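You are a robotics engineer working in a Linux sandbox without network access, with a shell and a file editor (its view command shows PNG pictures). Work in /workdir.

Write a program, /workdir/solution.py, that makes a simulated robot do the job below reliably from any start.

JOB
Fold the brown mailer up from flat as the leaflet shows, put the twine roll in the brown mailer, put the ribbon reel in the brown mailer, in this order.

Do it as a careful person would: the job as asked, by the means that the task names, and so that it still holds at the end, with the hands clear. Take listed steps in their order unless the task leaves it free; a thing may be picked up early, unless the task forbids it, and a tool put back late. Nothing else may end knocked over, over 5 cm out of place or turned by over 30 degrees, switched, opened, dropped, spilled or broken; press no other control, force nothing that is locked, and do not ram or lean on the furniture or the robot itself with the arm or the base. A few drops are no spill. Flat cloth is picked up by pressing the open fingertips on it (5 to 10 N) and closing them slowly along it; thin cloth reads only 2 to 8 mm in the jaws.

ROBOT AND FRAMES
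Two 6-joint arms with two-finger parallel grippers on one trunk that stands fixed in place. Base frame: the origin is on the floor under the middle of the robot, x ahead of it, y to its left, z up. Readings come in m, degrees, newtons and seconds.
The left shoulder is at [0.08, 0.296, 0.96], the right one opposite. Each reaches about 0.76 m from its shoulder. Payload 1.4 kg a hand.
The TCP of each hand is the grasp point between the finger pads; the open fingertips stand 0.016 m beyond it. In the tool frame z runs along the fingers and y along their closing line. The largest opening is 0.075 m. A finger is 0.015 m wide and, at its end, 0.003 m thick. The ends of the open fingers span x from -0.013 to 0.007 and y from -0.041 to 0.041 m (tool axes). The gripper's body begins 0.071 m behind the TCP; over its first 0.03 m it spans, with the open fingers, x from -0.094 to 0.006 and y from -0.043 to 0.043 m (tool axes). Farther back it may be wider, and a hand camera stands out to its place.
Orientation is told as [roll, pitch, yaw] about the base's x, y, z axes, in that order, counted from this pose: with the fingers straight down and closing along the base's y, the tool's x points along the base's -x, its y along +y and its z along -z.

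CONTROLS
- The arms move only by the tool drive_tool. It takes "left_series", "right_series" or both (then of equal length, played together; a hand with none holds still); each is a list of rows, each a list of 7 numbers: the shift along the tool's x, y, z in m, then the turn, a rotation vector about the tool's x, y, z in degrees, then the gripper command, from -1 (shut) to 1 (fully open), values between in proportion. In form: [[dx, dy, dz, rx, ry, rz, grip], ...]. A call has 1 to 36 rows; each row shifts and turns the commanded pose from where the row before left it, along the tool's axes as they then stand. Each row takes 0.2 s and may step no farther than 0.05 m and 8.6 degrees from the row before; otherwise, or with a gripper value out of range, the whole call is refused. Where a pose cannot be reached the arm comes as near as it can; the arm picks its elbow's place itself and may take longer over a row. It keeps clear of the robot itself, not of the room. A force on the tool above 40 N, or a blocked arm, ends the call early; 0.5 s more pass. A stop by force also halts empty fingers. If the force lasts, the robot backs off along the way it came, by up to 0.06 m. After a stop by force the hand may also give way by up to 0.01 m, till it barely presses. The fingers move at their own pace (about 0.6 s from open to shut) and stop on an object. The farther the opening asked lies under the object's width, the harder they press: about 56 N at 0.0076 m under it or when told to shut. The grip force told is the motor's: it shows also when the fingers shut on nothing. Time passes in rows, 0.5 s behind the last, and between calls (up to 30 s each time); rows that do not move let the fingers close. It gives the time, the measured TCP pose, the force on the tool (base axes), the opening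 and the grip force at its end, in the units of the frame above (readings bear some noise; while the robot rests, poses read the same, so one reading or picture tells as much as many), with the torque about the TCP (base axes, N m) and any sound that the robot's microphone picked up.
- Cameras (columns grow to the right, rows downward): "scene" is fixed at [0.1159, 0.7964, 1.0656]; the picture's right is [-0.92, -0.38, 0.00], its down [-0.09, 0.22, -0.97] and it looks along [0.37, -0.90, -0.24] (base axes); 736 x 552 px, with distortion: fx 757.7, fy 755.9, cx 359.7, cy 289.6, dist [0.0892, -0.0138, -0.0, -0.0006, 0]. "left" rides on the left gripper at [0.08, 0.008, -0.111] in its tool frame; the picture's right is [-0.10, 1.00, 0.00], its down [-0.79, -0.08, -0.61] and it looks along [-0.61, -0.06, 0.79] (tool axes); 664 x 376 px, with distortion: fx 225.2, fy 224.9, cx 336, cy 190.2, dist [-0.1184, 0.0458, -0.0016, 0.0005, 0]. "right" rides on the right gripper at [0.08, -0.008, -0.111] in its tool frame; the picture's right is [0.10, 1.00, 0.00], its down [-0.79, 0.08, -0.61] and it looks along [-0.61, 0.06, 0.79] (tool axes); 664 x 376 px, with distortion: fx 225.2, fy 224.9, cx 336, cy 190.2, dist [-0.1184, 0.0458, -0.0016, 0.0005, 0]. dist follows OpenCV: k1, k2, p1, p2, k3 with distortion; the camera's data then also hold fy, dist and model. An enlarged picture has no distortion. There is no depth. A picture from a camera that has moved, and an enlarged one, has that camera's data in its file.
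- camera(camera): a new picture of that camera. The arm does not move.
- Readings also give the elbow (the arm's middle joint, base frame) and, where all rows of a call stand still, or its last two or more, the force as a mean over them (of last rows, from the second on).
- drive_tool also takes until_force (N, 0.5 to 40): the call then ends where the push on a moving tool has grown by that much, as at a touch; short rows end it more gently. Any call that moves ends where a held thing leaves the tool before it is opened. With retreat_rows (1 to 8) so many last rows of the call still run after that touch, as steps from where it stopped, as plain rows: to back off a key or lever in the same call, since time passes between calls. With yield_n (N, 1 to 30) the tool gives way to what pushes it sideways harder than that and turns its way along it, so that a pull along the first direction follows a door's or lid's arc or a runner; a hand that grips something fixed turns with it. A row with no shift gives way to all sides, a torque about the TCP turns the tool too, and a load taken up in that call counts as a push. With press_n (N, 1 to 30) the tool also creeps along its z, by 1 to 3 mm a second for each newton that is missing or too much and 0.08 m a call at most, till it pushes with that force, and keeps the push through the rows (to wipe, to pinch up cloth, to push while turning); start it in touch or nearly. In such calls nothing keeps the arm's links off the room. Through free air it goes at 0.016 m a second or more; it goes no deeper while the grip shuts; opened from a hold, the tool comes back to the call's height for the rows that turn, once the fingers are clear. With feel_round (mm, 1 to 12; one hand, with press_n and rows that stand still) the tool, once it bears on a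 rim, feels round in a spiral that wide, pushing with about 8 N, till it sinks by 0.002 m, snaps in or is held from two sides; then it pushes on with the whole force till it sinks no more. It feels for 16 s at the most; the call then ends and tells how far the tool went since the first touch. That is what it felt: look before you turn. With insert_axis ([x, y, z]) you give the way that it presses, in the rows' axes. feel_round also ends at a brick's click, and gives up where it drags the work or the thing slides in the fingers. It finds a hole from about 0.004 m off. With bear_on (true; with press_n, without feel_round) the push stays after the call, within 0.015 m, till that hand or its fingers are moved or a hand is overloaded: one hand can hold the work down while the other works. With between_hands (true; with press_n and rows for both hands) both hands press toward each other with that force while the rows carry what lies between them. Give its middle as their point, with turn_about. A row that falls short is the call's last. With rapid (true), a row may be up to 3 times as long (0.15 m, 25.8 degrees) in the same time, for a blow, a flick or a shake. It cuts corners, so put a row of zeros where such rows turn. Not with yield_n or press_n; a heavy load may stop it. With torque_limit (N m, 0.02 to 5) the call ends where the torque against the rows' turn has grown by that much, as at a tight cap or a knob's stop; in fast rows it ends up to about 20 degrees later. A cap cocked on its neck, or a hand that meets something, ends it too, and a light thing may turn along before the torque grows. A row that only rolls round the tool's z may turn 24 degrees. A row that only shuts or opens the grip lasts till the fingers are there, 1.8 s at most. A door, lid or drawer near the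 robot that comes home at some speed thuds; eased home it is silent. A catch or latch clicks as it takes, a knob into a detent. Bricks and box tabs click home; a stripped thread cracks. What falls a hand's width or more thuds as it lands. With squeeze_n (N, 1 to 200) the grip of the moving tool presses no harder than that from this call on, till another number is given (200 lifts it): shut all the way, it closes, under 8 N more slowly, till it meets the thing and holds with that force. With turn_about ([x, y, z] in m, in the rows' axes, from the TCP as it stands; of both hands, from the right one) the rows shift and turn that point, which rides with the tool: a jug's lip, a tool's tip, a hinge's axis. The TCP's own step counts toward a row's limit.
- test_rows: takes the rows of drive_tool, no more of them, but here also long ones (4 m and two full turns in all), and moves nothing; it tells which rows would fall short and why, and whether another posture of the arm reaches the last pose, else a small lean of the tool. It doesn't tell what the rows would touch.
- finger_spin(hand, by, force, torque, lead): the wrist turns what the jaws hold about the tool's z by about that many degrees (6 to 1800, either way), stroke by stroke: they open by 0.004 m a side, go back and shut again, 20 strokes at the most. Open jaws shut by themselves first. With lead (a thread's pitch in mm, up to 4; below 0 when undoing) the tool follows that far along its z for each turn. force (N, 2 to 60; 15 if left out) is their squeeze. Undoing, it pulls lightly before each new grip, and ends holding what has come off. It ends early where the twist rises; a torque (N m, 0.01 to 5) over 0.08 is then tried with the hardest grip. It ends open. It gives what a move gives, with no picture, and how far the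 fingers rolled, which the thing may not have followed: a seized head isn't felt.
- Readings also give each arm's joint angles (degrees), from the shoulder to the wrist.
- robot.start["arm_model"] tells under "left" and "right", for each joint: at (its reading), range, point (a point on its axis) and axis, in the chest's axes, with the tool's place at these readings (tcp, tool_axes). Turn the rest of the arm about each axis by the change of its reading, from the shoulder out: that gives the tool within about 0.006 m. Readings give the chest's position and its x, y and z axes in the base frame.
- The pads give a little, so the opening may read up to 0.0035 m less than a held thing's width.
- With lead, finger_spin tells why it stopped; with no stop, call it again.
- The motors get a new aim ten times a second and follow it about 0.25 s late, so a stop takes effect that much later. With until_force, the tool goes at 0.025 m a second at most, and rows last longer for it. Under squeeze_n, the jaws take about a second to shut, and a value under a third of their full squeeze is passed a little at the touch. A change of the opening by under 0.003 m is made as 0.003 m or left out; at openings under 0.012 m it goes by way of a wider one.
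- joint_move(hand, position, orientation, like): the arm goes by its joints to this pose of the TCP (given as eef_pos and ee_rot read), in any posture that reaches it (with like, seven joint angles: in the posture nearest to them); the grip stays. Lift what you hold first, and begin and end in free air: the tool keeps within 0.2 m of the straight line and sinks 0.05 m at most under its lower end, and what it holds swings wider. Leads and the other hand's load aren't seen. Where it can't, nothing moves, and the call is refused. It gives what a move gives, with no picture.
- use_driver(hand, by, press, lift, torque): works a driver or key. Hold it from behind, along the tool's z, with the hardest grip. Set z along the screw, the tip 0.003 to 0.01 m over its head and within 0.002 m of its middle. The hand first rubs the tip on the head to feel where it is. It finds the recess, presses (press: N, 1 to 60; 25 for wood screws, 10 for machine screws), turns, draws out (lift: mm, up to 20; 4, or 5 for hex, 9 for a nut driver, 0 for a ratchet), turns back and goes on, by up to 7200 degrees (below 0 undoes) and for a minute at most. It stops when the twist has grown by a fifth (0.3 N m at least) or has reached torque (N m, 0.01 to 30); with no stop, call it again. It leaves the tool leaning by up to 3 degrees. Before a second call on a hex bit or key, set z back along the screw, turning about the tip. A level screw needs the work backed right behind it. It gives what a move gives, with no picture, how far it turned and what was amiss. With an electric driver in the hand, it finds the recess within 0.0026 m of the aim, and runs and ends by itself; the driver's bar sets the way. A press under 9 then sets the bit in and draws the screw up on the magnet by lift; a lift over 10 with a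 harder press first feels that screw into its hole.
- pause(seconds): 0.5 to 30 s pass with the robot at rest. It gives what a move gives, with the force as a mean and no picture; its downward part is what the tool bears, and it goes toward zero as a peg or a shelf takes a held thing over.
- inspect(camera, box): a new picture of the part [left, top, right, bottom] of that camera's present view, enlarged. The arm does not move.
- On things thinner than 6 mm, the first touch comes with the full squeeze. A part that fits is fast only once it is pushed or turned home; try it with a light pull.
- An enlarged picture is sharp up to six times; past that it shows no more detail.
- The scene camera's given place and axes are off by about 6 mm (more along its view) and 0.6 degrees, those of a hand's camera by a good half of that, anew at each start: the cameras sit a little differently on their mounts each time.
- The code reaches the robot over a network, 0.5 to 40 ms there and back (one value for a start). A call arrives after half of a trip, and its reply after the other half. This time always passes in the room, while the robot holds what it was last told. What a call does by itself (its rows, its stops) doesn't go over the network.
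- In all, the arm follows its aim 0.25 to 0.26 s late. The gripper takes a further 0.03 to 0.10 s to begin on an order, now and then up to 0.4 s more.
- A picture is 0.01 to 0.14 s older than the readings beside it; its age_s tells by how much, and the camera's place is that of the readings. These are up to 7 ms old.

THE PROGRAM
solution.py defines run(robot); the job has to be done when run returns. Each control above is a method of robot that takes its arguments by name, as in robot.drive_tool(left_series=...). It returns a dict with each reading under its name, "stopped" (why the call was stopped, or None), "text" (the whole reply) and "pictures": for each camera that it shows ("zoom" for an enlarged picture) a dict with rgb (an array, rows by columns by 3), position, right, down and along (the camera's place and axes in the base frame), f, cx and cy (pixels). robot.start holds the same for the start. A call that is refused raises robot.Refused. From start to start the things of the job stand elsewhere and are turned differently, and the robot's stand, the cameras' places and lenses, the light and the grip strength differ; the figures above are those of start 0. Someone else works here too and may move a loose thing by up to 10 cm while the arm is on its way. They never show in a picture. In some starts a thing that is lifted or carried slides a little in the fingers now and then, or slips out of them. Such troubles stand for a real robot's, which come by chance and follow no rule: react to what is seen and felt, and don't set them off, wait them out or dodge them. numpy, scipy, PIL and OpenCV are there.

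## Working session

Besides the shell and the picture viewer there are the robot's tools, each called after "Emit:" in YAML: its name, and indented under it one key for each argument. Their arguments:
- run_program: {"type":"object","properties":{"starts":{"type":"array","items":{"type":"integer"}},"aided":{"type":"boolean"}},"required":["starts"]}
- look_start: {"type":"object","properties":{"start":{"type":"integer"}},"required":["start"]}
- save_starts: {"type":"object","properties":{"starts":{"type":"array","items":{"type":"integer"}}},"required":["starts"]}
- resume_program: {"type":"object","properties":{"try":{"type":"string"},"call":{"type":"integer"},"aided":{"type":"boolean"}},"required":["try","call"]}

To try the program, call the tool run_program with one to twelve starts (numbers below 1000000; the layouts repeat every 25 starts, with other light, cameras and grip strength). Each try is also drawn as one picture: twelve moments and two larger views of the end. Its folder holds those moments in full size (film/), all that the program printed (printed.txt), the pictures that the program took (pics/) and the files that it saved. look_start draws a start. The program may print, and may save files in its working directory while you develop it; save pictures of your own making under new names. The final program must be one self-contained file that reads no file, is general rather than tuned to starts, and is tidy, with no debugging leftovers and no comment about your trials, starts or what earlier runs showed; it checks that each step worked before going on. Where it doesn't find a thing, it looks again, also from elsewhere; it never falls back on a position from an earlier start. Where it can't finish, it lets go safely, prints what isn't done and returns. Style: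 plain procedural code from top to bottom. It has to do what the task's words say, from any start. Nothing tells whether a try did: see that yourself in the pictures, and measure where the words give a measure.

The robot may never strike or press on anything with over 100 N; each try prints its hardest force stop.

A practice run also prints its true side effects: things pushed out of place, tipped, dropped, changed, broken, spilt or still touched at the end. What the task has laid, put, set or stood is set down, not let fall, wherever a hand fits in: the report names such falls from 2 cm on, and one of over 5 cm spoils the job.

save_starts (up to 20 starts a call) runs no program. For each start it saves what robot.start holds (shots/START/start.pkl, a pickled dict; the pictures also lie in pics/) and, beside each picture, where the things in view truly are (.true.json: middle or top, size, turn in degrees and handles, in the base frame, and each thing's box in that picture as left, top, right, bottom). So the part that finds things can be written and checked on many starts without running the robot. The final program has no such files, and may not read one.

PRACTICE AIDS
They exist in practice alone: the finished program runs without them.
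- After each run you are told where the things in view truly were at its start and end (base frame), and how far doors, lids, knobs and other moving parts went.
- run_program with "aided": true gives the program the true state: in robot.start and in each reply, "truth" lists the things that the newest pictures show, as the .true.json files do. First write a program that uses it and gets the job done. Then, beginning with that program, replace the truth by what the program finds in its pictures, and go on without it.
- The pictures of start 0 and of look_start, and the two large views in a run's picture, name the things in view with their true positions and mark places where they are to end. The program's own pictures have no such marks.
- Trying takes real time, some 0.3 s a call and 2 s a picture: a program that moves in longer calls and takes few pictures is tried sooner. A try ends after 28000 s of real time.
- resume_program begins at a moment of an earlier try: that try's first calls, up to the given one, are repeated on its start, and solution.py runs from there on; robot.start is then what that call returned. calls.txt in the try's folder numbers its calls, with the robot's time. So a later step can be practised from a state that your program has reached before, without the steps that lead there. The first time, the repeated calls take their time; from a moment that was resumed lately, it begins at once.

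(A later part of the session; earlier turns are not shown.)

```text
truly, at the start (base frame, m): brown mailer middle [0.419, 0.014, 0.741], turned -22.0 degrees; twine roll middle [0.48, 0.331, 0.759], turned 38.0 degrees; brown mailer inside top [0.42, 0.017, 0.743], turned -22.0 degrees; ribbon reel middle [0.32, -0.25, 0.75], turned -41.0 degrees; brown mailer front wall middle [0.389, -0.058, 0.741], turned to 0.0 degrees (shut 90.0, open 0.0); brown mailer left front ear middle [0.29, -0.017, 0.741], turned to -0.0 degrees (shut 90.0, open 0.0); wooden tray middle [0.465, 0.595, 0.754], turned -90.0 degrees; brown mailer right front ear middle [0.489, -0.098, 0.741], turned to -0.0 degrees (shut 90.0, open 0.0); brown mailer left outer wall middle [0.312, 0.057, 0.741], turned to -0.0 degrees (shut 90.0, open 0.0); brown mailer left wall top middle [0.285, 0.069, 0.741], turned to -0.0 degrees (shut 90.0, open 0.0); brown mailer left inner wall middle [0.258, 0.08, 0.741], turned to -0.0 degrees (shut 90.0, open 0.0); brown mailer right outer wall middle [0.525, -0.03, 0.741], turned to -0.0 degrees (shut 90.0, open 0.0); brown mailer back wall middle [0.448, 0.086, 0.741], turned to -0.0 degrees (shut 90.0, open 0.0); brown mailer left back ear middle [0.348, 0.125, 0.741], turned to 0.0 degrees (shut 90.0, open 0.0); brown mailer right wall top middle [0.553, -0.041, 0.741], turned to -0.0 degrees (shut 90.0, open 0.0); brown mailer right inner wall middle [0.58, -0.052, 0.741], turned to -0.0 degrees (shut 90.0, open 0.0)
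truly, at the end (base frame, m): brown mailer middle [0.442, 0.016, 0.742], turned -91.0 degrees; twine roll middle [0.447, 0.051, 0.762], turned 38.0 degrees; brown mailer inside top [0.446, 0.016, 0.743], turned -91.0 degrees; ribbon reel middle [0.436, -0.01, 0.753], turned -42.0 degrees; brown mailer left lid wing middle [0.495, 0.111, 0.845], turned to 0.2 degrees (shut 90.0, open 0.0); brown mailer left wall top middle [0.442, 0.101, 0.794], turned to 95.0 degrees (shut 90.0, open 0.0); brown mailer left outer wall middle [0.442, 0.104, 0.768], turned to 89.5 degrees (shut 90.0, open 0.0); brown mailer right lid wing middle [0.494, -0.081, 0.845], turned to -0.7 degrees (shut 90.0, open 0.0); brown mailer left inner wall middle [0.442, 0.097, 0.768], turned to 84.2 degrees (shut 90.0, open 0.0); brown mailer right wall top middle [0.441, -0.07, 0.795], turned to 84.9 degrees (shut 90.0, open 0.0); brown mailer right outer wall middle [0.441, -0.073, 0.768], turned to 89.5 degrees (shut 90.0, open 0.0); brown mailer right inner wall middle [0.441, -0.066, 0.769], turned to 94.3 degrees (shut 90.0, open 0.0); brown mailer tuck flap middle [0.49, 0.015, 0.917], turned to 12.2 degrees (shut 90.0, open 0.0); wooden tray middle [0.465, 0.595, 0.754], turned -90.0 degrees; brown mailer lid middle [0.494, 0.015, 0.844], turned to -0.1 degrees (shut 90.0, open 0.0); brown mailer front wall middle [0.39, 0.016, 0.768], turned to 89.4 degrees (shut 90.0, open 0.0)
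truly, parts that move: brown mailer front wall turns from 90 (shut) to 0 (open) degrees: 0 at the start, 0 to 146.7 on the way, 89.4 at the end; brown mailer left front ear turns from 90 (shut) to 0 (open) degrees: -0 at the start, -27.9 to 164.9 on the way, 89.4 at the end; brown mailer right front ear turns from 90 (shut) to 0 (open) degrees: -0 at the start, -27.9 to 159.9 on the way, 89.4 at the end; brown mailer left outer wall turns from 90 (shut) to 0 (open) degrees: -0 at the start, -0.3 to 90.5 on the way, 89.5 at the end; brown mailer left wall top turns from 90 (shut) to 0 (open) degrees: -0 at the start, -0 to 98.9 on the way, 95 at the end; brown mailer left inner wall turns from 90 (shut) to 0 (open) degrees: -0 at the start, -0.3 to 110.8 on the way, 84.2 at the end; brown mailer right outer wall turns from 90 (shut) to 0 (open) degrees: -0 at the start, -0.3 to 90.5 on the way, 89.5 at the end; brown mailer back wall turns from 90 (shut) to 0 (open) degrees: -0 at the start, -0.1 to 129.4 on the way, 89.4 at the end
The mailer is folded, with the twine roll and the ribbon reel in it.

start 39: the program ran to its end; ended at 1150 s after 732 calls; force stops 1, the hardest at 40 N; side effects: none; picture: runs/061_start39/film.png
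truly, at the start (base frame, m): brown mailer middle [0.449, 0.096, 0.741], turned -106.0 degrees; twine roll middle [0.406, 0.307, 0.759], turned 156.0 degrees; brown mailer inside top [0.453, 0.095, 0.743], turned -106.0 degrees; ribbon reel middle [0.534, -0.111, 0.75], turned -5.0 degrees; brown mailer left front ear middle [0.405, 0.221, 0.741], turned to -0.0 degrees (shut 90.0, open 0.0); brown mailer front wall middle [0.374, 0.118, 0.741], turned to 0.0 degrees (shut 90.0, open 0.0); brown mailer left outer wall middle [0.481, 0.207, 0.741], turned to -0.0 degrees (shut 90.0, open 0.0); brown mailer left wall top middle [0.489, 0.235, 0.741], turned to -0.0 degrees (shut 90.0, open 0.0); brown mailer left inner wall middle [0.497, 0.263, 0.741], turned to -0.0 degrees (shut 90.0, open 0.0); brown mailer right front ear middle [0.346, 0.015, 0.741], turned to -0.0 degrees (shut 90.0, open 0.0); brown mailer left back ear middle [0.552, 0.178, 0.741], turned to 0.0 degrees (shut 90.0, open 0.0); brown mailer back wall middle [0.524, 0.075, 0.741], turned to -0.0 degrees (shut 90.0, open 0.0); brown mailer right outer wall middle [0.417, -0.014, 0.741], turned to -0.0 degrees (shut 90.0, open 0.0); brown mailer right wall top middle [0.409, -0.043, 0.741], turned to -0.0 degrees (shut 90.0, open 0.0); brown mailer right back ear middle [0.493, -0.028, 0.741], turned to 0.0 degrees (shut 90.0, open 0.0); brown mailer left lid wing middle [0.625, 0.146, 0.741], turned to 0.0 degrees (shut 90.0, open 0.0)
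truly, at the end (base frame, m): brown mailer middle [0.456, -0.018, 0.742], turned -90.0 degrees; twine roll middle [0.466, 0.017, 0.763], turned 157.0 degrees; brown mailer inside top [0.46, -0.018, 0.743], turned -90.0 degrees; ribbon reel middle [0.451, -0.044, 0.753], turned -5.0 degrees; brown mailer right front ear middle [0.382, -0.117, 0.764], turned to -49.3 degrees (shut 90.0, open 0.0); brown mailer right lid wing middle [0.508, -0.115, 0.845], turned to 0.3 degrees (shut 90.0, open 0.0); brown mailer right wall top middle [0.455, -0.104, 0.795], turned to 94.5 degrees (shut 90.0, open 0.0); brown mailer left front ear middle [0.384, 0.082, 0.764], turned to -49.5 degrees (shut 90.0, open 0.0); brown mailer right outer wall middle [0.455, -0.107, 0.769], turned to 89.5 degrees (shut 90.0, open 0.0); brown mailer right inner wall middle [0.455, -0.1, 0.769], turned to 84.7 degrees (shut 90.0, open 0.0); brown mailer left lid wing middle [0.51, 0.077, 0.845], turned to 0.3 degrees (shut 90.0, open 0.0); brown mailer left wall top middle [0.457, 0.067, 0.795], turned to 94.9 degrees (shut 90.0, open 0.0); brown mailer left outer wall middle [0.457, 0.07, 0.769], turned to 89.5 degrees (shut 90.0, open 0.0); brown mailer left inner wall middle [0.457, 0.063, 0.769], turned to 84.3 degrees (shut 90.0, open 0.0); brown mailer tuck flap middle [0.505, -0.019, 0.917], turned to 14.3 degrees (shut 90.0, open 0.0); brown mailer front wall middle [0.4, -0.018, 0.768], turned to 79.7 degrees (shut 90.0, open 0.0)
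truly, parts that move: brown mailer left front ear turns from 90 (shut) to 0 (open) degrees: -0 at the start, -64.9 to 0.6 on the way, -49.5 at the end; brown mailer front wall turns from 90 (shut) to 0 (open) degrees: 0 at the start, 0 to 157 on the way, 79.7 at the end; brown mailer left outer wall turns from 90 (shut) to 0 (open) degrees: -0 at the start, -0.2 to 90.4 on the way, 89.5 at the end; brown mailer left wall top turns from 90 (shut) to 0 (open) degrees: -0 at the start, -0.1 to 98.2 on the way, 94.9 at the end; brown mailer left inner wall turns from 90 (shut) to 0 (open) degrees: -0 at the start, -0 to 110.8 on the way, 84.3 at the end; brown mailer right front ear turns from 90 (shut) to 0 (open) degrees: -0 at the start, -64.9 to 0.8 on the way, -49.3 at the end; brown mailer left back ear turns from 90 (shut) to 0 (open) degrees: 0 at the start, 0 to 148.8 on the way, 89.4 at the end; brown mailer back wall turns from 90 (shut) to 0 (open) degrees: -0 at the start, -0.1 to 127.6 on the way, 89.4 at the end
The mailer is folded, with the twine roll and the ribbon reel in it.

start 40: the program ran to its end; ended at 1087 s after 696 calls; force stops 0; side effects: none; picture: runs/061_start40/film.png
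truly, at the start (base frame, m): brown mailer middle [0.435, -0.091, 0.741], turned -114.0 degrees; twine roll middle [0.579, 0.197, 0.759], turned -14.0 degrees; brown mailer inside top [0.438, -0.093, 0.743], turned -114.0 degrees; ribbon reel middle [0.467, -0.339, 0.75], turned 168.0 degrees; wooden tray middle [0.465, 0.495, 0.754], turned -90.0 degrees; brown mailer right inner wall middle [0.363, -0.249, 0.741], turned to -0.0 degrees (shut 90.0, open 0.0); brown mailer right wall top middle [0.375, -0.223, 0.741], turned to -0.0 degrees (shut 90.0, open 0.0); brown mailer right outer wall middle [0.387, -0.196, 0.741], turned to -0.0 degrees (shut 90.0, open 0.0); brown mailer right back ear middle [0.46, -0.22, 0.741], turned to 0.0 degrees (shut 90.0, open 0.0)
truly, at the end (base frame, m): brown mailer middle [0.438, -0.024, 0.741], turned -94.0 degrees; twine roll middle [0.595, 0.197, 0.759], turned -13.0 degrees; brown mailer inside top [0.442, -0.025, 0.743], turned -94.0 degrees; ribbon reel middle [0.586, -0.34, 0.75], turned 169.0 degrees; brown mailer right wall top middle [0.429, -0.144, 0.787], turned to 44.9 degrees (shut 90.0, open 0.0); brown mailer right inner wall middle [0.431, -0.119, 0.795], turned to 71.4 degrees (shut 90.0, open 0.0); brown mailer right lid wing middle [0.511, -0.126, 0.841], turned to 0.2 degrees (shut 90.0, open 0.0); brown mailer right outer wall middle [0.43, -0.129, 0.763], turned to 52.0 degrees (shut 90.0, open 0.0); brown mailer right front ear middle [0.398, -0.107, 0.77], turned to 86.8 degrees (shut 90.0, open 0.0); wooden tray middle [0.465, 0.495, 0.754], turned -90.0 degrees; brown mailer left inner wall middle [0.452, 0.148, 0.749], turned to 15.5 degrees (shut 90.0, open 0.0); brown mailer right back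 ear middle [0.469, -0.113, 0.772], turned to 86.9 degrees (shut 90.0, open 0.0); brown mailer left wall top middle [0.45, 0.12, 0.742], turned to 0.2 degrees (shut 90.0, open 0.0); brown mailer left front ear middle [0.411, 0.06, 0.77], turned to 98.4 degrees (shut 90.0, open 0.0); brown mailer left outer wall middle [0.447, 0.09, 0.742], turned to 0.6 degrees (shut 90.0, open 0.0); brown mailer left lid wing middle [0.526, 0.065, 0.841], turned to 0.5 degrees (shut 90.0, open 0.0)
truly, parts that move: brown mailer right inner wall turns from 90 (shut) to 0 (open) degrees: -0 at the start, -0.7 to 123.4 on the way, 71.4 at the end; brown mailer right wall top turns from 90 (shut) to 0 (open) degrees: -0 at the start, -0.1 to 90.4 on the way, 44.9 at the end; brown mailer right outer wall turns from 90 (shut) to 0 (open) degrees: -0 at the start, -0.3 to 90.6 on the way, 52 at the end; brown mailer right back ear turns from 90 (shut) to 0 (open) degrees: 0 at the start, 0 to 146.1 on the way, 86.9 at the end; brown mailer left front ear turns from 90 (shut) to 0 (open) degrees: -0 at the start, -23.7 to 164.4 on the way, 98.4 at the end; brown mailer left inner wall turns from 90 (shut) to 0 (open) degrees: -0 at the start, -0.1 to 41.9 on the way, 15.5 at the end; brown mailer left wall top turns from 90 (shut) to 0 (open) degrees: -0 at the start, -0.1 to 10 on the way, 0.2 at the end; brown mailer left outer wall turns from 90 (shut) to 0 (open) degrees: -0 at the start, -0.3 to 0.7 on the way, 0.6 at the end
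Stopped, because the tab of the right wall is not in its slot. Not done: fold the mailer, put the twine roll in the mailer, put the ribbon reel in the mailer.

start 41: the program ran to its end; ended at 1182 s after 762 calls; force stops 0; side effects: none; picture: runs/061_start41/film.png
truly, at the start (base frame, m): brown mailer middle [0.416, 0.137, 0.741], turned 29.0 degrees; twine roll middle [0.385, 0.407, 0.759], turned 68.0 degrees; brown mailer inside top [0.414, 0.14, 0.743], turned 29.0 degrees; ribbon reel middle [0.467, -0.243, 0.75], turned -133.0 degrees; brown mailer tuck flap middle [0.305, 0.335, 0.741], turned to -0.0 degrees (shut 90.0, open 0.0); brown mailer lid middle [0.34, 0.271, 0.741], turned to -0.0 degrees (shut 90.0, open 0.0); brown mailer right lid wing middle [0.424, 0.319, 0.741], turned to 0.0 degrees (shut 90.0, open 0.0); brown mailer back wall middle [0.377, 0.205, 0.741], turned to -0.0 degrees (shut 90.0, open 0.0); brown mailer left lid wing middle [0.256, 0.225, 0.741], turned to 0.0 degrees (shut 90.0, open 0.0); brown mailer right back ear middle [0.472, 0.256, 0.741], turned to 0.0 degrees (shut 90.0, open 0.0); brown mailer left back ear middle [0.285, 0.151, 0.741], turned to 0.0 degrees (shut 90.0, open 0.0); brown mailer right outer wall middle [0.516, 0.193, 0.741], turned to -0.0 degrees (shut 90.0, open 0.0); brown mailer right wall top middle [0.542, 0.207, 0.741], turned to -0.0 degrees (shut 90.0, open 0.0); brown mailer left outer wall middle [0.315, 0.08, 0.741], turned to -0.0 degrees (shut 90.0, open 0.0); brown mailer right inner wall middle [0.567, 0.222, 0.741], turned to -0.0 degrees (shut 90.0, open 0.0); brown mailer left wall top middle [0.289, 0.066, 0.741], turned to -0.0 degrees (shut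 90.0, open 0.0)
truly, at the end (base frame, m): brown mailer middle [0.44, 0.02, 0.741], turned -96.0 degrees; twine roll middle [0.449, 0.053, 0.762], turned 62.0 degrees; brown mailer inside top [0.443, 0.02, 0.743], turned -96.0 degrees; ribbon reel middle [0.434, -0.009, 0.753], turned -139.0 degrees; brown mailer left lid wing middle [0.502, 0.11, 0.845], turned to 0.5 degrees (shut 90.0, open 0.0); brown mailer left wall top middle [0.449, 0.105, 0.794], turned to 94.4 degrees (shut 90.0, open 0.0); brown mailer left outer wall middle [0.449, 0.109, 0.768], turned to 89.5 degrees (shut 90.0, open 0.0); brown mailer right lid wing middle [0.482, -0.081, 0.845], turned to 0.1 degrees (shut 90.0, open 0.0); brown mailer left inner wall middle [0.448, 0.101, 0.768], turned to 84.8 degrees (shut 90.0, open 0.0); brown mailer right wall top middle [0.43, -0.064, 0.794], turned to 93.8 degrees (shut 90.0, open 0.0); brown mailer right outer wall middle [0.43, -0.068, 0.768], turned to 89.5 degrees (shut 90.0, open 0.0); brown mailer tuck flap middle [0.487, 0.015, 0.916], turned to 16.3 degrees (shut 90.0, open 0.0); brown mailer right inner wall middle [0.431, -0.06, 0.768], turned to 85.4 degrees (shut 90.0, open 0.0); brown mailer front wall middle [0.388, 0.026, 0.768], turned to 89.4 degrees (shut 90.0, open 0.0); wooden tray middle [0.465, 0.595, 0.754], turned -90.0 degrees; brown mailer lid middle [0.492, 0.015, 0.844], turned to -0.1 degrees (shut 90.0, open 0.0)
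truly, parts that move: brown mailer tuck flap turns from 90 (shut) to 0 (open) degrees: -0 at the start, -0 to 43.8 on the way, 16.3 at the end; brown mailer lid turns from 90 (shut) to 0 (open) degrees: -0 at the start, -8.5 to 12.4 on the way, -0.1 at the end; brown mailer right lid wing turns from 90 (shut) to 0 (open) degrees: 0 at the start, 0 to 0.5 on the way, 0.1 at the end; brown mailer back wall turns from 90 (shut) to 0 (open) degrees: -0 at the start, -0.1 to 127.6 on the way, 89.4 at the end; brown mailer left lid wing turns from 90 (shut) to 0 (open) degrees: 0 at the start, 0 to 0.9 on the way, 0.5 at the end; brown mailer right back ear turns from 90 (shut) to 0 (open) degrees: 0 at the start, 0 to 141 on the way, 89.4 at the end; brown mailer left back ear turns from 90 (shut) to 0 (open) degrees: 0 at the start, 0 to 150.6 on the way, 89.4 at the end; brown mailer right outer wall turns from 90 (shut) to 0 (open) degrees: -0 at the start, -0.3 to 90.4 on the way, 89.5 at the end
The mailer is folded, with the twine roll and the ribbon reel in it.

start 42: the program ran to its end; ended at 955 s after 601 calls; force stops 0; side effects: none; picture: runs/061_start42/film.png
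truly, at the start (base frame, m): brown mailer middle [0.495, 0.081, 0.741], turned -3.0 degrees; twine roll middle [0.437, 0.431, 0.759], turned -49.0 degrees; brown mailer inside top [0.495, 0.085, 0.743], turned -3.0 degrees; ribbon reel middle [0.555, -0.203, 0.75], turned 149.0 degrees; brown mailer left lid wing middle [0.408, 0.241, 0.741], turned to 0.0 degrees (shut 90.0, open 0.0); brown mailer left back ear middle [0.393, 0.164, 0.741], turned to 0.0 degrees (shut 90.0, open 0.0); brown mailer left inner wall middle [0.322, 0.091, 0.741], turned to -0.0 degrees (shut 90.0, open 0.0); brown mailer left wall top middle [0.351, 0.089, 0.741], turned to -0.0 degrees (shut 90.0, open 0.0); brown mailer left outer wall middle [0.38, 0.088, 0.741], turned to -0.0 degrees (shut 90.0, open 0.0); brown mailer lid middle [0.504, 0.235, 0.741], turned to -0.0 degrees (shut 90.0, open 0.0); brown mailer back wall middle [0.5, 0.159, 0.741], turned to -0.0 degrees (shut 90.0, open 0.0); brown mailer tuck flap middle [0.508, 0.308, 0.741], turned to -0.0 degrees (shut 90.0, open 0.0); brown mailer left front ear middle [0.384, 0.011, 0.741], turned to -0.0 degrees (shut 90.0, open 0.0); brown mailer right lid wing middle [0.6, 0.23, 0.741], turned to 0.0 degrees (shut 90.0, open 0.0); brown mailer front wall middle [0.491, 0.003, 0.741], turned to 0.0 degrees (shut 90.0, open 0.0); brown mailer right back ear middle [0.607, 0.151, 0.741], turned to 0.0 degrees (shut 90.0, open 0.0)
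truly, at the end (base frame, m): brown mailer middle [0.442, 0.01, 0.741], turned -85.0 degrees; twine roll middle [0.572, 0.437, 0.759], turned -49.0 degrees; brown mailer inside top [0.446, 0.01, 0.743], turned -85.0 degrees; ribbon reel middle [0.6, -0.198, 0.75], turned 150.0 degrees; brown mailer left inner wall middle [0.427, 0.182, 0.751], turned to 18.4 degrees (shut 90.0, open 0.0); brown mailer left wall top middle [0.429, 0.154, 0.742], turned to 0.3 degrees (shut 90.0, open 0.0); brown mailer right wall top middle [0.452, -0.11, 0.787], turned to 49.7 degrees (shut 90.0, open 0.0); brown mailer left lid wing middle [0.513, 0.113, 0.841], turned to 0.3 degrees (shut 90.0, open 0.0); brown mailer left front ear middle [0.401, 0.089, 0.77], turned to 96.7 degrees (shut 90.0, open 0.0); brown mailer right inner wall middle [0.45, -0.084, 0.795], turned to 66.1 degrees (shut 90.0, open 0.0); brown mailer left outer wall middle [0.432, 0.125, 0.742], turned to 0.8 degrees (shut 90.0, open 0.0); brown mailer right front ear middle [0.416, -0.079, 0.77], turned to 85.7 degrees (shut 90.0, open 0.0); brown mailer right outer wall middle [0.451, -0.094, 0.763], turned to 52.0 degrees (shut 90.0, open 0.0); brown mailer left back ear middle [0.471, 0.1, 0.772], turned to 85.1 degrees (shut 90.0, open 0.0); brown mailer right lid wing middle [0.529, -0.079, 0.841], turned to -0.6 degrees (shut 90.0, open 0.0); brown mailer right back ear middle [0.486, -0.073, 0.772], turned to 86.9 degrees (shut 90.0, open 0.0)
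truly, parts that move: brown mailer left lid wing turns from 90 (shut) to 0 (open) degrees: 0 at the start, 0 to 0.5 on the way, 0.3 at the end; brown mailer left back ear turns from 90 (shut) to 0 (open) degrees: 0 at the start, 0 to 143.1 on the way, 85.1 at the end; brown mailer left inner wall turns from 90 (shut) to 0 (open) degrees: -0 at the start, -0.1 to 46.7 on the way, 18.4 at the end; brown mailer left wall top turns from 90 (shut) to 0 (open) degrees: -0 at the start, -0 to 6.7 on the way, 0.3 at the end; brown mailer left outer wall turns from 90 (shut) to 0 (open) degrees: -0 at the start, -0.3 to 0.9 on the way, 0.8 at the end; brown mailer lid turns from 90 (shut) to 0 (open) degrees: -0 at the start, -12.8 to 11.7 on the way, -0.2 at the end; brown mailer back wall turns from 90 (shut) to 0 (open) degrees: -0 at the start, -0.1 to 129 on the way, 74.5 at the end; brown mailer tuck flap turns from 90 (shut) to 0 (open) degrees: -0 at the start, -0 to 23.4 on the way, 16.5 at the end
Stopped, because the tab of the right wall is not in its slot. Not done: fold the mailer, put the twine roll in the mailer, put the ribbon reel in the mailer.

start 45: the program ran to its end; ended at 1171 s after 747 calls; force stops 0; side effects: none; picture: runs/061_start45/film.png
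truly, at the start (base frame, m): brown mailer middle [0.365, -0.041, 0.741], turned -126.0 degrees; twine roll middle [0.376, 0.21, 0.759], turned -147.0 degrees; brown mailer inside top [0.368, -0.043, 0.743], turned -126.0 degrees; ribbon reel middle [0.37, -0.292, 0.75], turned -20.0 degrees; brown mailer right back ear middle [0.365, -0.173, 0.741], turned to 0.0 degrees (shut 90.0, open 0.0); brown mailer left front ear middle [0.365, 0.091, 0.741], turned to -0.0 degrees (shut 90.0, open 0.0); brown mailer right outer wall middle [0.298, -0.135, 0.741], turned to -0.0 degrees (shut 90.0, open 0.0); brown mailer right wall top middle [0.281, -0.159, 0.741], turned to 0.0 degrees (shut 90.0, open 0.0); brown mailer front wall middle [0.302, 0.004, 0.741], turned to 0.0 degrees (shut 90.0, open 0.0); brown mailer right lid wing middle [0.436, -0.209, 0.741], turned to 0.0 degrees (shut 90.0, open 0.0); brown mailer right inner wall middle [0.264, -0.182, 0.741], turned to 0.0 degrees (shut 90.0, open 0.0); brown mailer left outer wall middle [0.432, 0.053, 0.741], turned to -0.0 degrees (shut 90.0, open 0.0); brown mailer back wall middle [0.429, -0.086, 0.741], turned to -0.0 degrees (shut 90.0, open 0.0); brown mailer left wall top middle [0.449, 0.077, 0.741], turned to -0.0 degrees (shut 90.0, open 0.0); brown mailer lid middle [0.491, -0.131, 0.741], turned to -0.0 degrees (shut 90.0, open 0.0); brown mailer left inner wall middle [0.466, 0.1, 0.741], turned to -0.0 degrees (shut 90.0, open 0.0)
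truly, at the end (base frame, m): brown mailer middle [0.442, -0.019, 0.741], turned -87.0 degrees; twine roll middle [0.451, 0.017, 0.762], turned -144.0 degrees; brown mailer inside top [0.446, -0.018, 0.743], turned -87.0 degrees; ribbon reel middle [0.439, -0.045, 0.753], turned -18.0 degrees; wooden tray middle [0.415, 0.495, 0.754], turned -90.0 degrees; brown mailer right lid wing middle [0.504, -0.112, 0.845], turned to 0.2 degrees (shut 90.0, open 0.0); brown mailer right wall top middle [0.446, -0.104, 0.794], turned to 93.5 degrees (shut 90.0, open 0.0); brown mailer left lid wing middle [0.494, 0.08, 0.845], turned to 0.2 degrees (shut 90.0, open 0.0); brown mailer right outer wall middle [0.447, -0.107, 0.768], turned to 89.5 degrees (shut 90.0, open 0.0); brown mailer right inner wall middle [0.446, -0.1, 0.768], turned to 85.7 degrees (shut 90.0, open 0.0); brown mailer left wall top middle [0.438, 0.066, 0.794], turned to 94.9 degrees (shut 90.0, open 0.0); brown mailer left outer wall middle [0.438, 0.07, 0.768], turned to 89.5 degrees (shut 90.0, open 0.0); brown mailer left inner wall middle [0.438, 0.063, 0.768], turned to 84.3 degrees (shut 90.0, open 0.0); brown mailer tuck flap middle [0.499, -0.016, 0.916], turned to 18.8 degrees (shut 90.0, open 0.0); brown mailer front wall middle [0.39, -0.021, 0.768], turned to 89.5 degrees (shut 90.0, open 0.0); brown mailer lid middle [0.499, -0.016, 0.844], turned to -5.1 degrees (shut 90.0, open 0.0)
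truly, parts that move: brown mailer right back ear turns from 90 (shut) to 0 (open) degrees: 0 at the start, 0 to 146.9 on the way, 89.4 at the end; brown mailer left front ear turns from 90 (shut) to 0 (open) degrees: -0 at the start, -26.3 to 156.8 on the way, 89.4 at the end; brown mailer right outer wall turns from 90 (shut) to 0 (open) degrees: -0 at the start, -0.3 to 90.4 on the way, 89.5 at the end; brown mailer right wall top turns from 90 (shut) to 0 (open) degrees: 0 at the start, -0.1 to 98.6 on the way, 93.5 at the end; brown mailer front wall turns from 90 (shut) to 0 (open) degrees: 0 at the start, 0 to 145.7 on the way, 89.5 at the end; brown mailer right lid wing turns from 90 (shut) to 0 (open) degrees: 0 at the start, 0 to 0.3 on the way, 0.2 at the end; brown mailer right inner wall turns from 90 (shut) to 0 (open) degrees: 0 at the start, -0.6 to 110.3 on the way, 85.7 at the end; brown mailer left outer wall turns from 90 (shut) to 0 (open) degrees: -0 at the start, -0.3 to 90.5 on the way, 89.5 at the end
The mailer is folded, with the twine roll and the ribbon reel in it.

start 47: the program ran to its end; ended at 1320 s after 851 calls; force stops 0; side effects: none; picture: runs/061_start47/film.png
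truly, at the start (base frame, m): brown mailer middle [0.383, -0.053, 0.741], turned -93.0 degrees; twine roll middle [0.455, 0.226, 0.759], turned -44.0 degrees; brown mailer inside top [0.387, -0.053, 0.743], turned -93.0 degrees; ribbon reel middle [0.495, -0.304, 0.75], turned -11.0 degrees; wooden tray middle [0.465, 0.495, 0.754], turned -90.0 degrees; brown mailer right inner wall middle [0.373, -0.227, 0.741], turned to -0.0 degrees (shut 90.0, open 0.0); brown mailer right wall top middle [0.375, -0.198, 0.741], turned to -0.0 degrees (shut 90.0, open 0.0); brown mailer right front ear middle [0.3, -0.156, 0.741], turned to -0.0 degrees (shut 90.0, open 0.0); brown mailer right outer wall middle [0.376, -0.168, 0.741], turned to -0.0 degrees (shut 90.0, open 0.0); brown mailer left inner wall middle [0.392, 0.121, 0.741], turned to -0.0 degrees (shut 90.0, open 0.0); brown mailer left wall top middle [0.391, 0.092, 0.741], turned to -0.0 degrees (shut 90.0, open 0.0); brown mailer right back ear middle [0.453, -0.164, 0.741], turned to 0.0 degrees (shut 90.0, open 0.0)
truly, at the end (base frame, m): brown mailer middle [0.43, -0.006, 0.742], turned -93.0 degrees; twine roll middle [0.442, 0.029, 0.762], turned -59.0 degrees; brown mailer inside top [0.434, -0.007, 0.743], turned -93.0 degrees; ribbon reel middle [0.422, -0.032, 0.753], turned -10.0 degrees; brown mailer right lid wing middle [0.477, -0.105, 0.845], turned to 0.1 degrees (shut 90.0, open 0.0); wooden tray middle [0.465, 0.495, 0.754], turned -90.0 degrees; brown mailer left lid wing middle [0.486, 0.087, 0.845], turned to 0.3 degrees (shut 90.0, open 0.0); brown mailer right wall top middle [0.426, -0.092, 0.794], turned to 92.7 degrees (shut 90.0, open 0.0); brown mailer left wall top middle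 [0.435, 0.079, 0.794], turned to 95.0 degrees (shut 90.0, open 0.0); brown mailer right outer wall middle [0.426, -0.095, 0.768], turned to 89.5 degrees (shut 90.0, open 0.0); brown mailer right inner wall middle [0.426, -0.088, 0.768], turned to 86.5 degrees (shut 90.0, open 0.0); brown mailer left outer wall middle [0.435, 0.082, 0.768], turned to 89.5 degrees (shut 90.0, open 0.0); brown mailer left inner wall middle [0.434, 0.075, 0.768], turned to 84.2 degrees (shut 90.0, open 0.0); brown mailer tuck flap middle [0.476, -0.009, 0.917], turned to 13.5 degrees (shut 90.0, open 0.0); brown mailer lid middle [0.481, -0.009, 0.844], turned to -0.1 degrees (shut 90.0, open 0.0); brown mailer front wall middle [0.379, -0.004, 0.768], turned to 89.7 degrees (shut 90.0, open 0.0)
truly, parts that move: brown mailer right inner wall turns from 90 (shut) to 0 (open) degrees: -0 at the start, -0.2 to 118.8 on the way, 86.5 at the end; brown mailer right wall top turns from 90 (shut) to 0 (open) degrees: -0 at the start, -0.6 to 97.5 on the way, 92.7 at the end; brown mailer right front ear turns from 90 (shut) to 0 (open) degrees: -0 at the start, -29.6 to 165.9 on the way, 89.4 at the end; brown mailer right outer wall turns from 90 (shut) to 0 (open) degrees: -0 at the start, -0.3 to 90.4 on the way, 89.5 at the end; brown mailer left inner wall turns from 90 (shut) to 0 (open) degrees: -0 at the start, -0.2 to 111.4 on the way, 84.2 at the end; brown mailer left wall top turns from 90 (shut) to 0 (open) degrees: -0 at the start, -0 to 99 on the way, 95 at the end; brown mailer right back ear turns from 90 (shut) to 0 (open) degrees: 0 at the start, 0 to 142.8 on the way, 89.4 at the end; brown mailer left front ear turns from 90 (shut) to 0 (open) degrees: -0 at the start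, -29.6 to 163.3 on the way, 89.4 at the end
The mailer is folded, with the twine roll and the ribbon reel in it.

start 48: the program ran to its end; ended at 1044 s after 674 calls; force stops 1, the hardest at 40 N; side effects: none; picture: runs/061_start48/film.png
truly, at the start (base frame, m): brown mailer middle [0.423, -0.119, 0.741], turned 13.0 degrees; twine roll middle [0.405, 0.261, 0.759], turned 16.0 degrees; brown mailer inside top [0.422, -0.115, 0.743], turned 13.0 degrees; ribbon reel middle [0.296, -0.317, 0.75], turned -56.0 degrees; brown mailer left front ear middle [0.335, -0.217, 0.741], turned to -0.0 degrees (shut 90.0, open 0.0); brown mailer tuck flap middle [0.373, 0.103, 0.741], turned to -0.0 degrees (shut 90.0, open 0.0); brown mailer left outer wall middle [0.31, -0.144, 0.741], turned to -0.0 degrees (shut 90.0, open 0.0); brown mailer left wall top middle [0.281, -0.15, 0.741], turned to -0.0 degrees (shut 90.0, open 0.0); brown mailer left lid wing middle [0.295, 0.012, 0.741], turned to 0.0 degrees (shut 90.0, open 0.0); brown mailer lid middle [0.389, 0.032, 0.741], turned to -0.0 degrees (shut 90.0, open 0.0); brown mailer left inner wall middle [0.253, -0.156, 0.741], turned to -0.0 degrees (shut 90.0, open 0.0); brown mailer front wall middle [0.44, -0.194, 0.741], turned to 0.0 degrees (shut 90.0, open 0.0); brown mailer back wall middle [0.406, -0.042, 0.741], turned to -0.0 degrees (shut 90.0, open 0.0); brown mailer left back ear middle [0.301, -0.067, 0.741], turned to 0.0 degrees (shut 90.0, open 0.0); brown mailer right lid wing middle [0.483, 0.054, 0.741], turned to 0.0 degrees (shut 90.0, open 0.0); brown mailer right back ear middle [0.511, -0.021, 0.741], turned to 0.0 degrees (shut 90.0, open 0.0)
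truly, at the end (base frame, m): brown mailer middle [0.399, -0.068, 0.742], turned -98.0 degrees; twine roll middle [0.578, 0.279, 0.759], turned 16.0 degrees; brown mailer inside top [0.403, -0.068, 0.743], turned -98.0 degrees; ribbon reel middle [0.572, -0.328, 0.75], turned -55.0 degrees; brown mailer right lid wing middle [0.436, -0.17, 0.845], turned to -0.7 degrees (shut 90.0, open 0.0); brown mailer right wall top middle [0.387, -0.152, 0.794], turned to 94.5 degrees (shut 90.0, open 0.0); brown mailer right front ear middle [0.313, -0.154, 0.764], turned to -56.9 degrees (shut 90.0, open 0.0); brown mailer right outer wall middle [0.386, -0.156, 0.768], turned to 89.5 degrees (shut 90.0, open 0.0); brown mailer right inner wall middle [0.387, -0.149, 0.768], turned to 84.8 degrees (shut 90.0, open 0.0); brown mailer tuck flap middle [0.442, -0.074, 0.916], turned to 15.6 degrees (shut 90.0, open 0.0); wooden tray middle [0.415, 0.495, 0.754], turned -90.0 degrees; brown mailer lid middle [0.449, -0.075, 0.844], turned to -0.3 degrees (shut 90.0, open 0.0); brown mailer front wall middle [0.344, -0.06, 0.767], turned to 82.3 degrees (shut 90.0, open 0.0); brown mailer left wall top middle [0.415, 0.052, 0.787], turned to 33.9 degrees (shut 90.0, open 0.0); brown mailer back wall middle [0.449, -0.075, 0.768], turned to 90.6 degrees (shut 90.0, open 0.0); brown mailer left front ear middle [0.345, 0.043, 0.765], turned to -38.5 degrees (shut 90.0, open 0.0)
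truly, parts that move: brown mailer left front ear turns from 90 (shut) to 0 (open) degrees: -0 at the start, -69.5 to 0.1 on the way, -38.5 at the end; brown mailer tuck flap turns from 90 (shut) to 0 (open) degrees: -0 at the start, -0 to 22.1 on the way, 15.6 at the end; brown mailer left outer wall turns from 90 (shut) to 0 (open) degrees: -0 at the start, -0.2 to 90.7 on the way, 51.7 at the end; brown mailer left wall top turns from 90 (shut) to 0 (open) degrees: -0 at the start, -0.7 to 60.3 on the way, 33.9 at the end; brown mailer left lid wing turns from 90 (shut) to 0 (open) degrees: 0 at the start, -0.8 to 0.4 on the way, -0.7 at the end; brown mailer lid turns from 90 (shut) to 0 (open) degrees: -0 at the start, -8.2 to 11.6 on the way, -0.3 at the end; brown mailer left inner wall turns from 90 (shut) to 0 (open) degrees: -0 at the start, -0.2 to 138.9 on the way, 79 at the end; brown mailer front wall turns from 90 (shut) to 0 (open) degrees: 0 at the start, 0 to 158.1 on the way, 82.3 at the end
Stopped, because the tab of the left wall is not in its slot. Not done: fold the mailer, put the twine roll in the mailer, put the ribbon reel in the mailer.

start 49: the program ran to its end; ended at 962 s after 602 calls; force stops 0; side effects: none; picture: runs/061_start49/film.png
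truly, at the start (base frame, m): brown mailer middle [0.401, 0.101, 0.741], turned -169.0 degrees; twine roll middle [0.308, 0.347, 0.759], turned 122.0 degrees; brown mailer inside top [0.401, 0.097, 0.743], turned -169.0 degrees; ribbon reel middle [0.501, -0.224, 0.75], turned -114.0 degrees; brown mailer front wall middle [0.386, 0.177, 0.741], turned to 0.0 degrees (shut 90.0, open 0.0); brown mailer right front ear middle [0.281, 0.156, 0.741], turned to -0.0 degrees (shut 90.0, open 0.0); brown mailer right outer wall middle [0.288, 0.08, 0.741], turned to -0.0 degrees (shut 90.0, open 0.0); brown mailer right wall top middle [0.258, 0.074, 0.741], turned to -0.0 degrees (shut 90.0, open 0.0); brown mailer left front ear middle [0.492, 0.196, 0.741], turned to -0.0 degrees (shut 90.0, open 0.0); brown mailer right inner wall middle [0.23, 0.069, 0.741], turned to -0.0 degrees (shut 90.0, open 0.0); brown mailer left outer wall middle [0.514, 0.122, 0.741], turned to -0.0 degrees (shut 90.0, open 0.0); brown mailer back wall middle [0.415, 0.024, 0.741], turned to -0.0 degrees (shut 90.0, open 0.0); brown mailer right back ear middle [0.31, 0.006, 0.741], turned to 0.0 degrees (shut 90.0, open 0.0); brown mailer left wall top middle [0.543, 0.128, 0.741], turned to -0.0 degrees (shut 90.0, open 0.0); brown mailer left back ear middle [0.52, 0.046, 0.741], turned to 0.0 degrees (shut 90.0, open 0.0); brown mailer left inner wall middle [0.571, 0.133, 0.741], turned to -0.0 degrees (shut 90.0, open 0.0)
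truly, at the end (base frame, m): brown mailer middle [0.424, 0.025, 0.741], turned -88.0 degrees; twine roll middle [0.571, 0.399, 0.759], turned 122.0 degrees; brown mailer inside top [0.428, 0.025, 0.743], turned -88.0 degrees; ribbon reel middle [0.595, -0.221, 0.75], turned -115.0 degrees; brown mailer left inner wall middle [0.418, 0.198, 0.749], turned to 12.8 degrees (shut 90.0, open 0.0); brown mailer left wall top middle [0.419, 0.17, 0.742], turned to 0.6 degrees (shut 90.0, open 0.0); brown mailer left lid wing middle [0.498, 0.123, 0.842], turned to 0.3 degrees (shut 90.0, open 0.0); brown mailer left front ear middle [0.388, 0.106, 0.77], turned to 96.4 degrees (shut 90.0, open 0.0); brown mailer left outer wall middle [0.42, 0.14, 0.742], turned to 0.8 degrees (shut 90.0, open 0.0); brown mailer right wall top middle [0.428, -0.095, 0.787], turned to 49.1 degrees (shut 90.0, open 0.0); brown mailer left back ear middle [0.457, 0.112, 0.771], turned to 87.4 degrees (shut 90.0, open 0.0); brown mailer right inner wall middle [0.427, -0.07, 0.795], turned to 66.8 degrees (shut 90.0, open 0.0); brown mailer right lid wing middle [0.505, -0.069, 0.842], turned to 0.3 degrees (shut 90.0, open 0.0); brown mailer right outer wall middle [0.428, -0.08, 0.763], turned to 52.0 degrees (shut 90.0, open 0.0); brown mailer right front ear middle [0.394, -0.063, 0.77], turned to 85.6 degrees (shut 90.0, open 0.0); wooden tray middle [0.415, 0.595, 0.754], turned -90.0 degrees
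truly, parts that move: brown mailer front wall turns from 90 (shut) to 0 (open) degrees: 0 at the start, 0 to 148 on the way, 80.9 at the end; brown mailer right front ear turns from 90 (shut) to 0 (open) degrees: -0 at the start, -33.4 to 163 on the way, 85.6 at the end; brown mailer right outer wall turns from 90 (shut) to 0 (open) degrees: -0 at the start, -0.3 to 90.5 on the way, 52 at the end; brown mailer right wall top turns from 90 (shut) to 0 (open) degrees: -0 at the start, -0.1 to 93.2 on the way, 49.1 at the end; brown mailer left front ear turns from 90 (shut) to 0 (open) degrees: -0 at the start, -33.4 to 161.3 on the way, 96.4 at the end; brown mailer right inner wall turns from 90 (shut) to 0 (open) degrees: -0 at the start, -0.2 to 122.4 on the way, 66.8 at the end; brown mailer left outer wall turns from 90 (shut) to 0 (open) degrees: -0 at the start, -0.2 to 0.8 on the way, 0.8 at the end; brown mailer back wall turns from 90 (shut) to 0 (open) degrees: -0 at the start, -0.1 to 130.2 on the way, 75.4 at the end
Stopped, because the tab of the right wall is not in its slot. Not done: fold the mailer, put the twine roll in the mailer, put the ribbon reel in the mailer.
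```

```bash
cd /workdir; cp -r src src_061; for s in 26 30 31 38 39 40 41 42 45 47 48 49; do echo -n "$s: "; grep -m5 "  force\|  waited\|^raised" runs/061_start$s/log.txt | sed 's/ |.*//; s/ rfe[-0-9.]*//' | tr '\n' ';'; grep "  upright\|^straight" runs/061_start$s/log.txt | sed 's/ l[a-z]*[-0-9.]*//g; s/ r[a-z]*[-0-9.]\+//g; s/|.*|/|/' | tr '\n' ';'; echo; done
```

```text
26:   force 12 F137.4 lfe-5.5 lbe0.8;  force 18 F140.7 lfe-12.5;  force 23 F143.1 lfe-18.5;  waited F146.5 lfe-27.9;raised F87.5 lfe-13.6;  upright F92.7 B87.3 | M[1,3,0] y1 t0  r:[-57,-77,36] f[-4,-3,3];straight F89.7 | M[1,3,-1] y1 t0  r:[-94,-151,69] f[1,1,-3];
30:   force 12 F136.1 lfe-3.1;  force 18 F138.8 lfe-8.4;  force 23 F142.0 lfe-15.3;  waited F144.0 lfe-21.7;raised F85.9 lfe-9.5;  upright F75.1 B87.2 | M[-5,7,-1] y4 t0  r:[-62,-74,34] f[-11,-5,5];straight |   r:[-91,-148,69] f[4,1,-5];
31:   force 12 F136.8 lfe-4.4;  force 18 F140.1 lfe-11.1;  force 23 F143.6 lfe-19.7;  waited F147.0 lfe-28.7;raised F87.8 lfe-13.9;  upright F92.7 B85.8 | M[-2,5,0] y2 t0  r:[-53,-76,37] f[-3,-2,2];straight F88.1 |   r:[-93,-150,66] f[-5,4,1];
38:   force 12 F137.3 lfe-5.3;  force 18 F139.8 lfe-10.5;  force 23 F142.9 lfe-17.9;  waited F146.7 lfe-27.9;raised F87.5 lfe-13.5;  upright B88.5 | M[-5,6,-1] y2 t0  r:[-66,-73,34] f[-8,-3,3];straight |   r:[-93,-148,68] f[0,3,-5];
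39:   force 12 F138.3 lfe-7.5;  force 18 F142.0 lfe-15.1;  force 23 F145.0 lfe-23.1;  waited F157.0 lfe-64.9;raised F92.7 lfe-32.6;  upright F109.5 B85.8 | M[-3,1,0] y-0 t0  r:[-43,-73,43] f[-3,0,2];straight F78.3 |   r:[-93,-150,69] f[5,0,-5];
40:   force 12 F136.4 lfe-3.7 lbe1.0;  force 18 F139.5 lfe-9.8;  force 23 F141.8 lfe-14.7;  waited F144.7 lfe-23.7;raised F86.3 lfe-10.5;  upright F75.4 B84.4 | M[-5,8,-1] y3 t0  r:[-66,-72,39] f[-4,-4,3];straight |   r:[-91,-147,70] f[2,0,-3];
41:   force 12 F135.9 lfe-2.8 lbe0.9;  force 18 F140.6 lfe-11.8;  force 23 F143.2 lfe-18.8;  waited F146.8 lfe-27.9;raised F87.6 lfe-13.4;  upright F92.7 B85.8 | M[-2,5,0] y1 t0  r:[-56,-75,37] f[-5,-3,2];straight F88.0 |   r:[-95,-149,68] f[-2,3,-3];
42:   force 12 F137.4 lfe-5.5;  force 18 F140.3 lfe-11.7;  force 23 F143.5 lfe-19.4;  waited F147.1 lfe-28.9;raised F87.8 lfe-14.1;  upright B85.7 | M[-7,7,-1] y4 t0  r:[-65,-74,39] f[-1,-4,0];straight |   r:[-91,-151,72] f[-1,2,-5];
45:   force 12 F136.7 lfe-4.2 lbe0.6;  force 18 F139.9 lfe-10.7;  force 23 F142.8 lfe-17.7;  waited F145.7 lfe-26.3;raised F86.9 lfe-12.3;  upright F92.9 B88.4 | M[0,5,0] y4 t0  r:[-52,-76,35] f[-5,-3,3];straight F87.2 |   r:[-91,-148,68] f[0,1,-2];
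47:   force 12 F136.7 lfe-4.1 lbe1.0;  force 18 F140.3 lfe-11.6;  force 23 F144.4 lfe-21.8;  waited F147.2 lfe-29.6;raised F87.9 lfe-14.4;  upright F78.1 B90.3 | M[-3,4,-1] y2 t0  r:[-66,-75,34] f[-3,-2,1];straight | M[-3,4,0] y2 t0  r:[-95,-150,68] f[0,1,-2];
48:   force 12 F138.5 lfe-7.8;  force 18 F142.5 lfe-16.9;  force 23 F146.4 lfe-27.4;  waited F158.1 lfe-69.5;raised F94.4 lfe-38.5;  upright F116.1 B86.2 | M[-2,2,0] y0 t0  r:[-45,-70,39] f[-5,1,2];straight F81.7 |   r:[-92,-148,67] f[-4,3,1];
49:   force 12 F137.2 lfe-5.2 rbe0.7;  force 18 F141.1 lfe-13.3;  force 23 F144.0 lfe-20.7;  waited F148.0 lfe-33.4;raised F88.4 lfe-16.6;  upright F76.1 B87.3 | M[-4,8,-1] y3 t0  r:[-63,-74,34] f[-6,-3,3];straight |   r:[-92,-149,66] f[1,2,-4];
```

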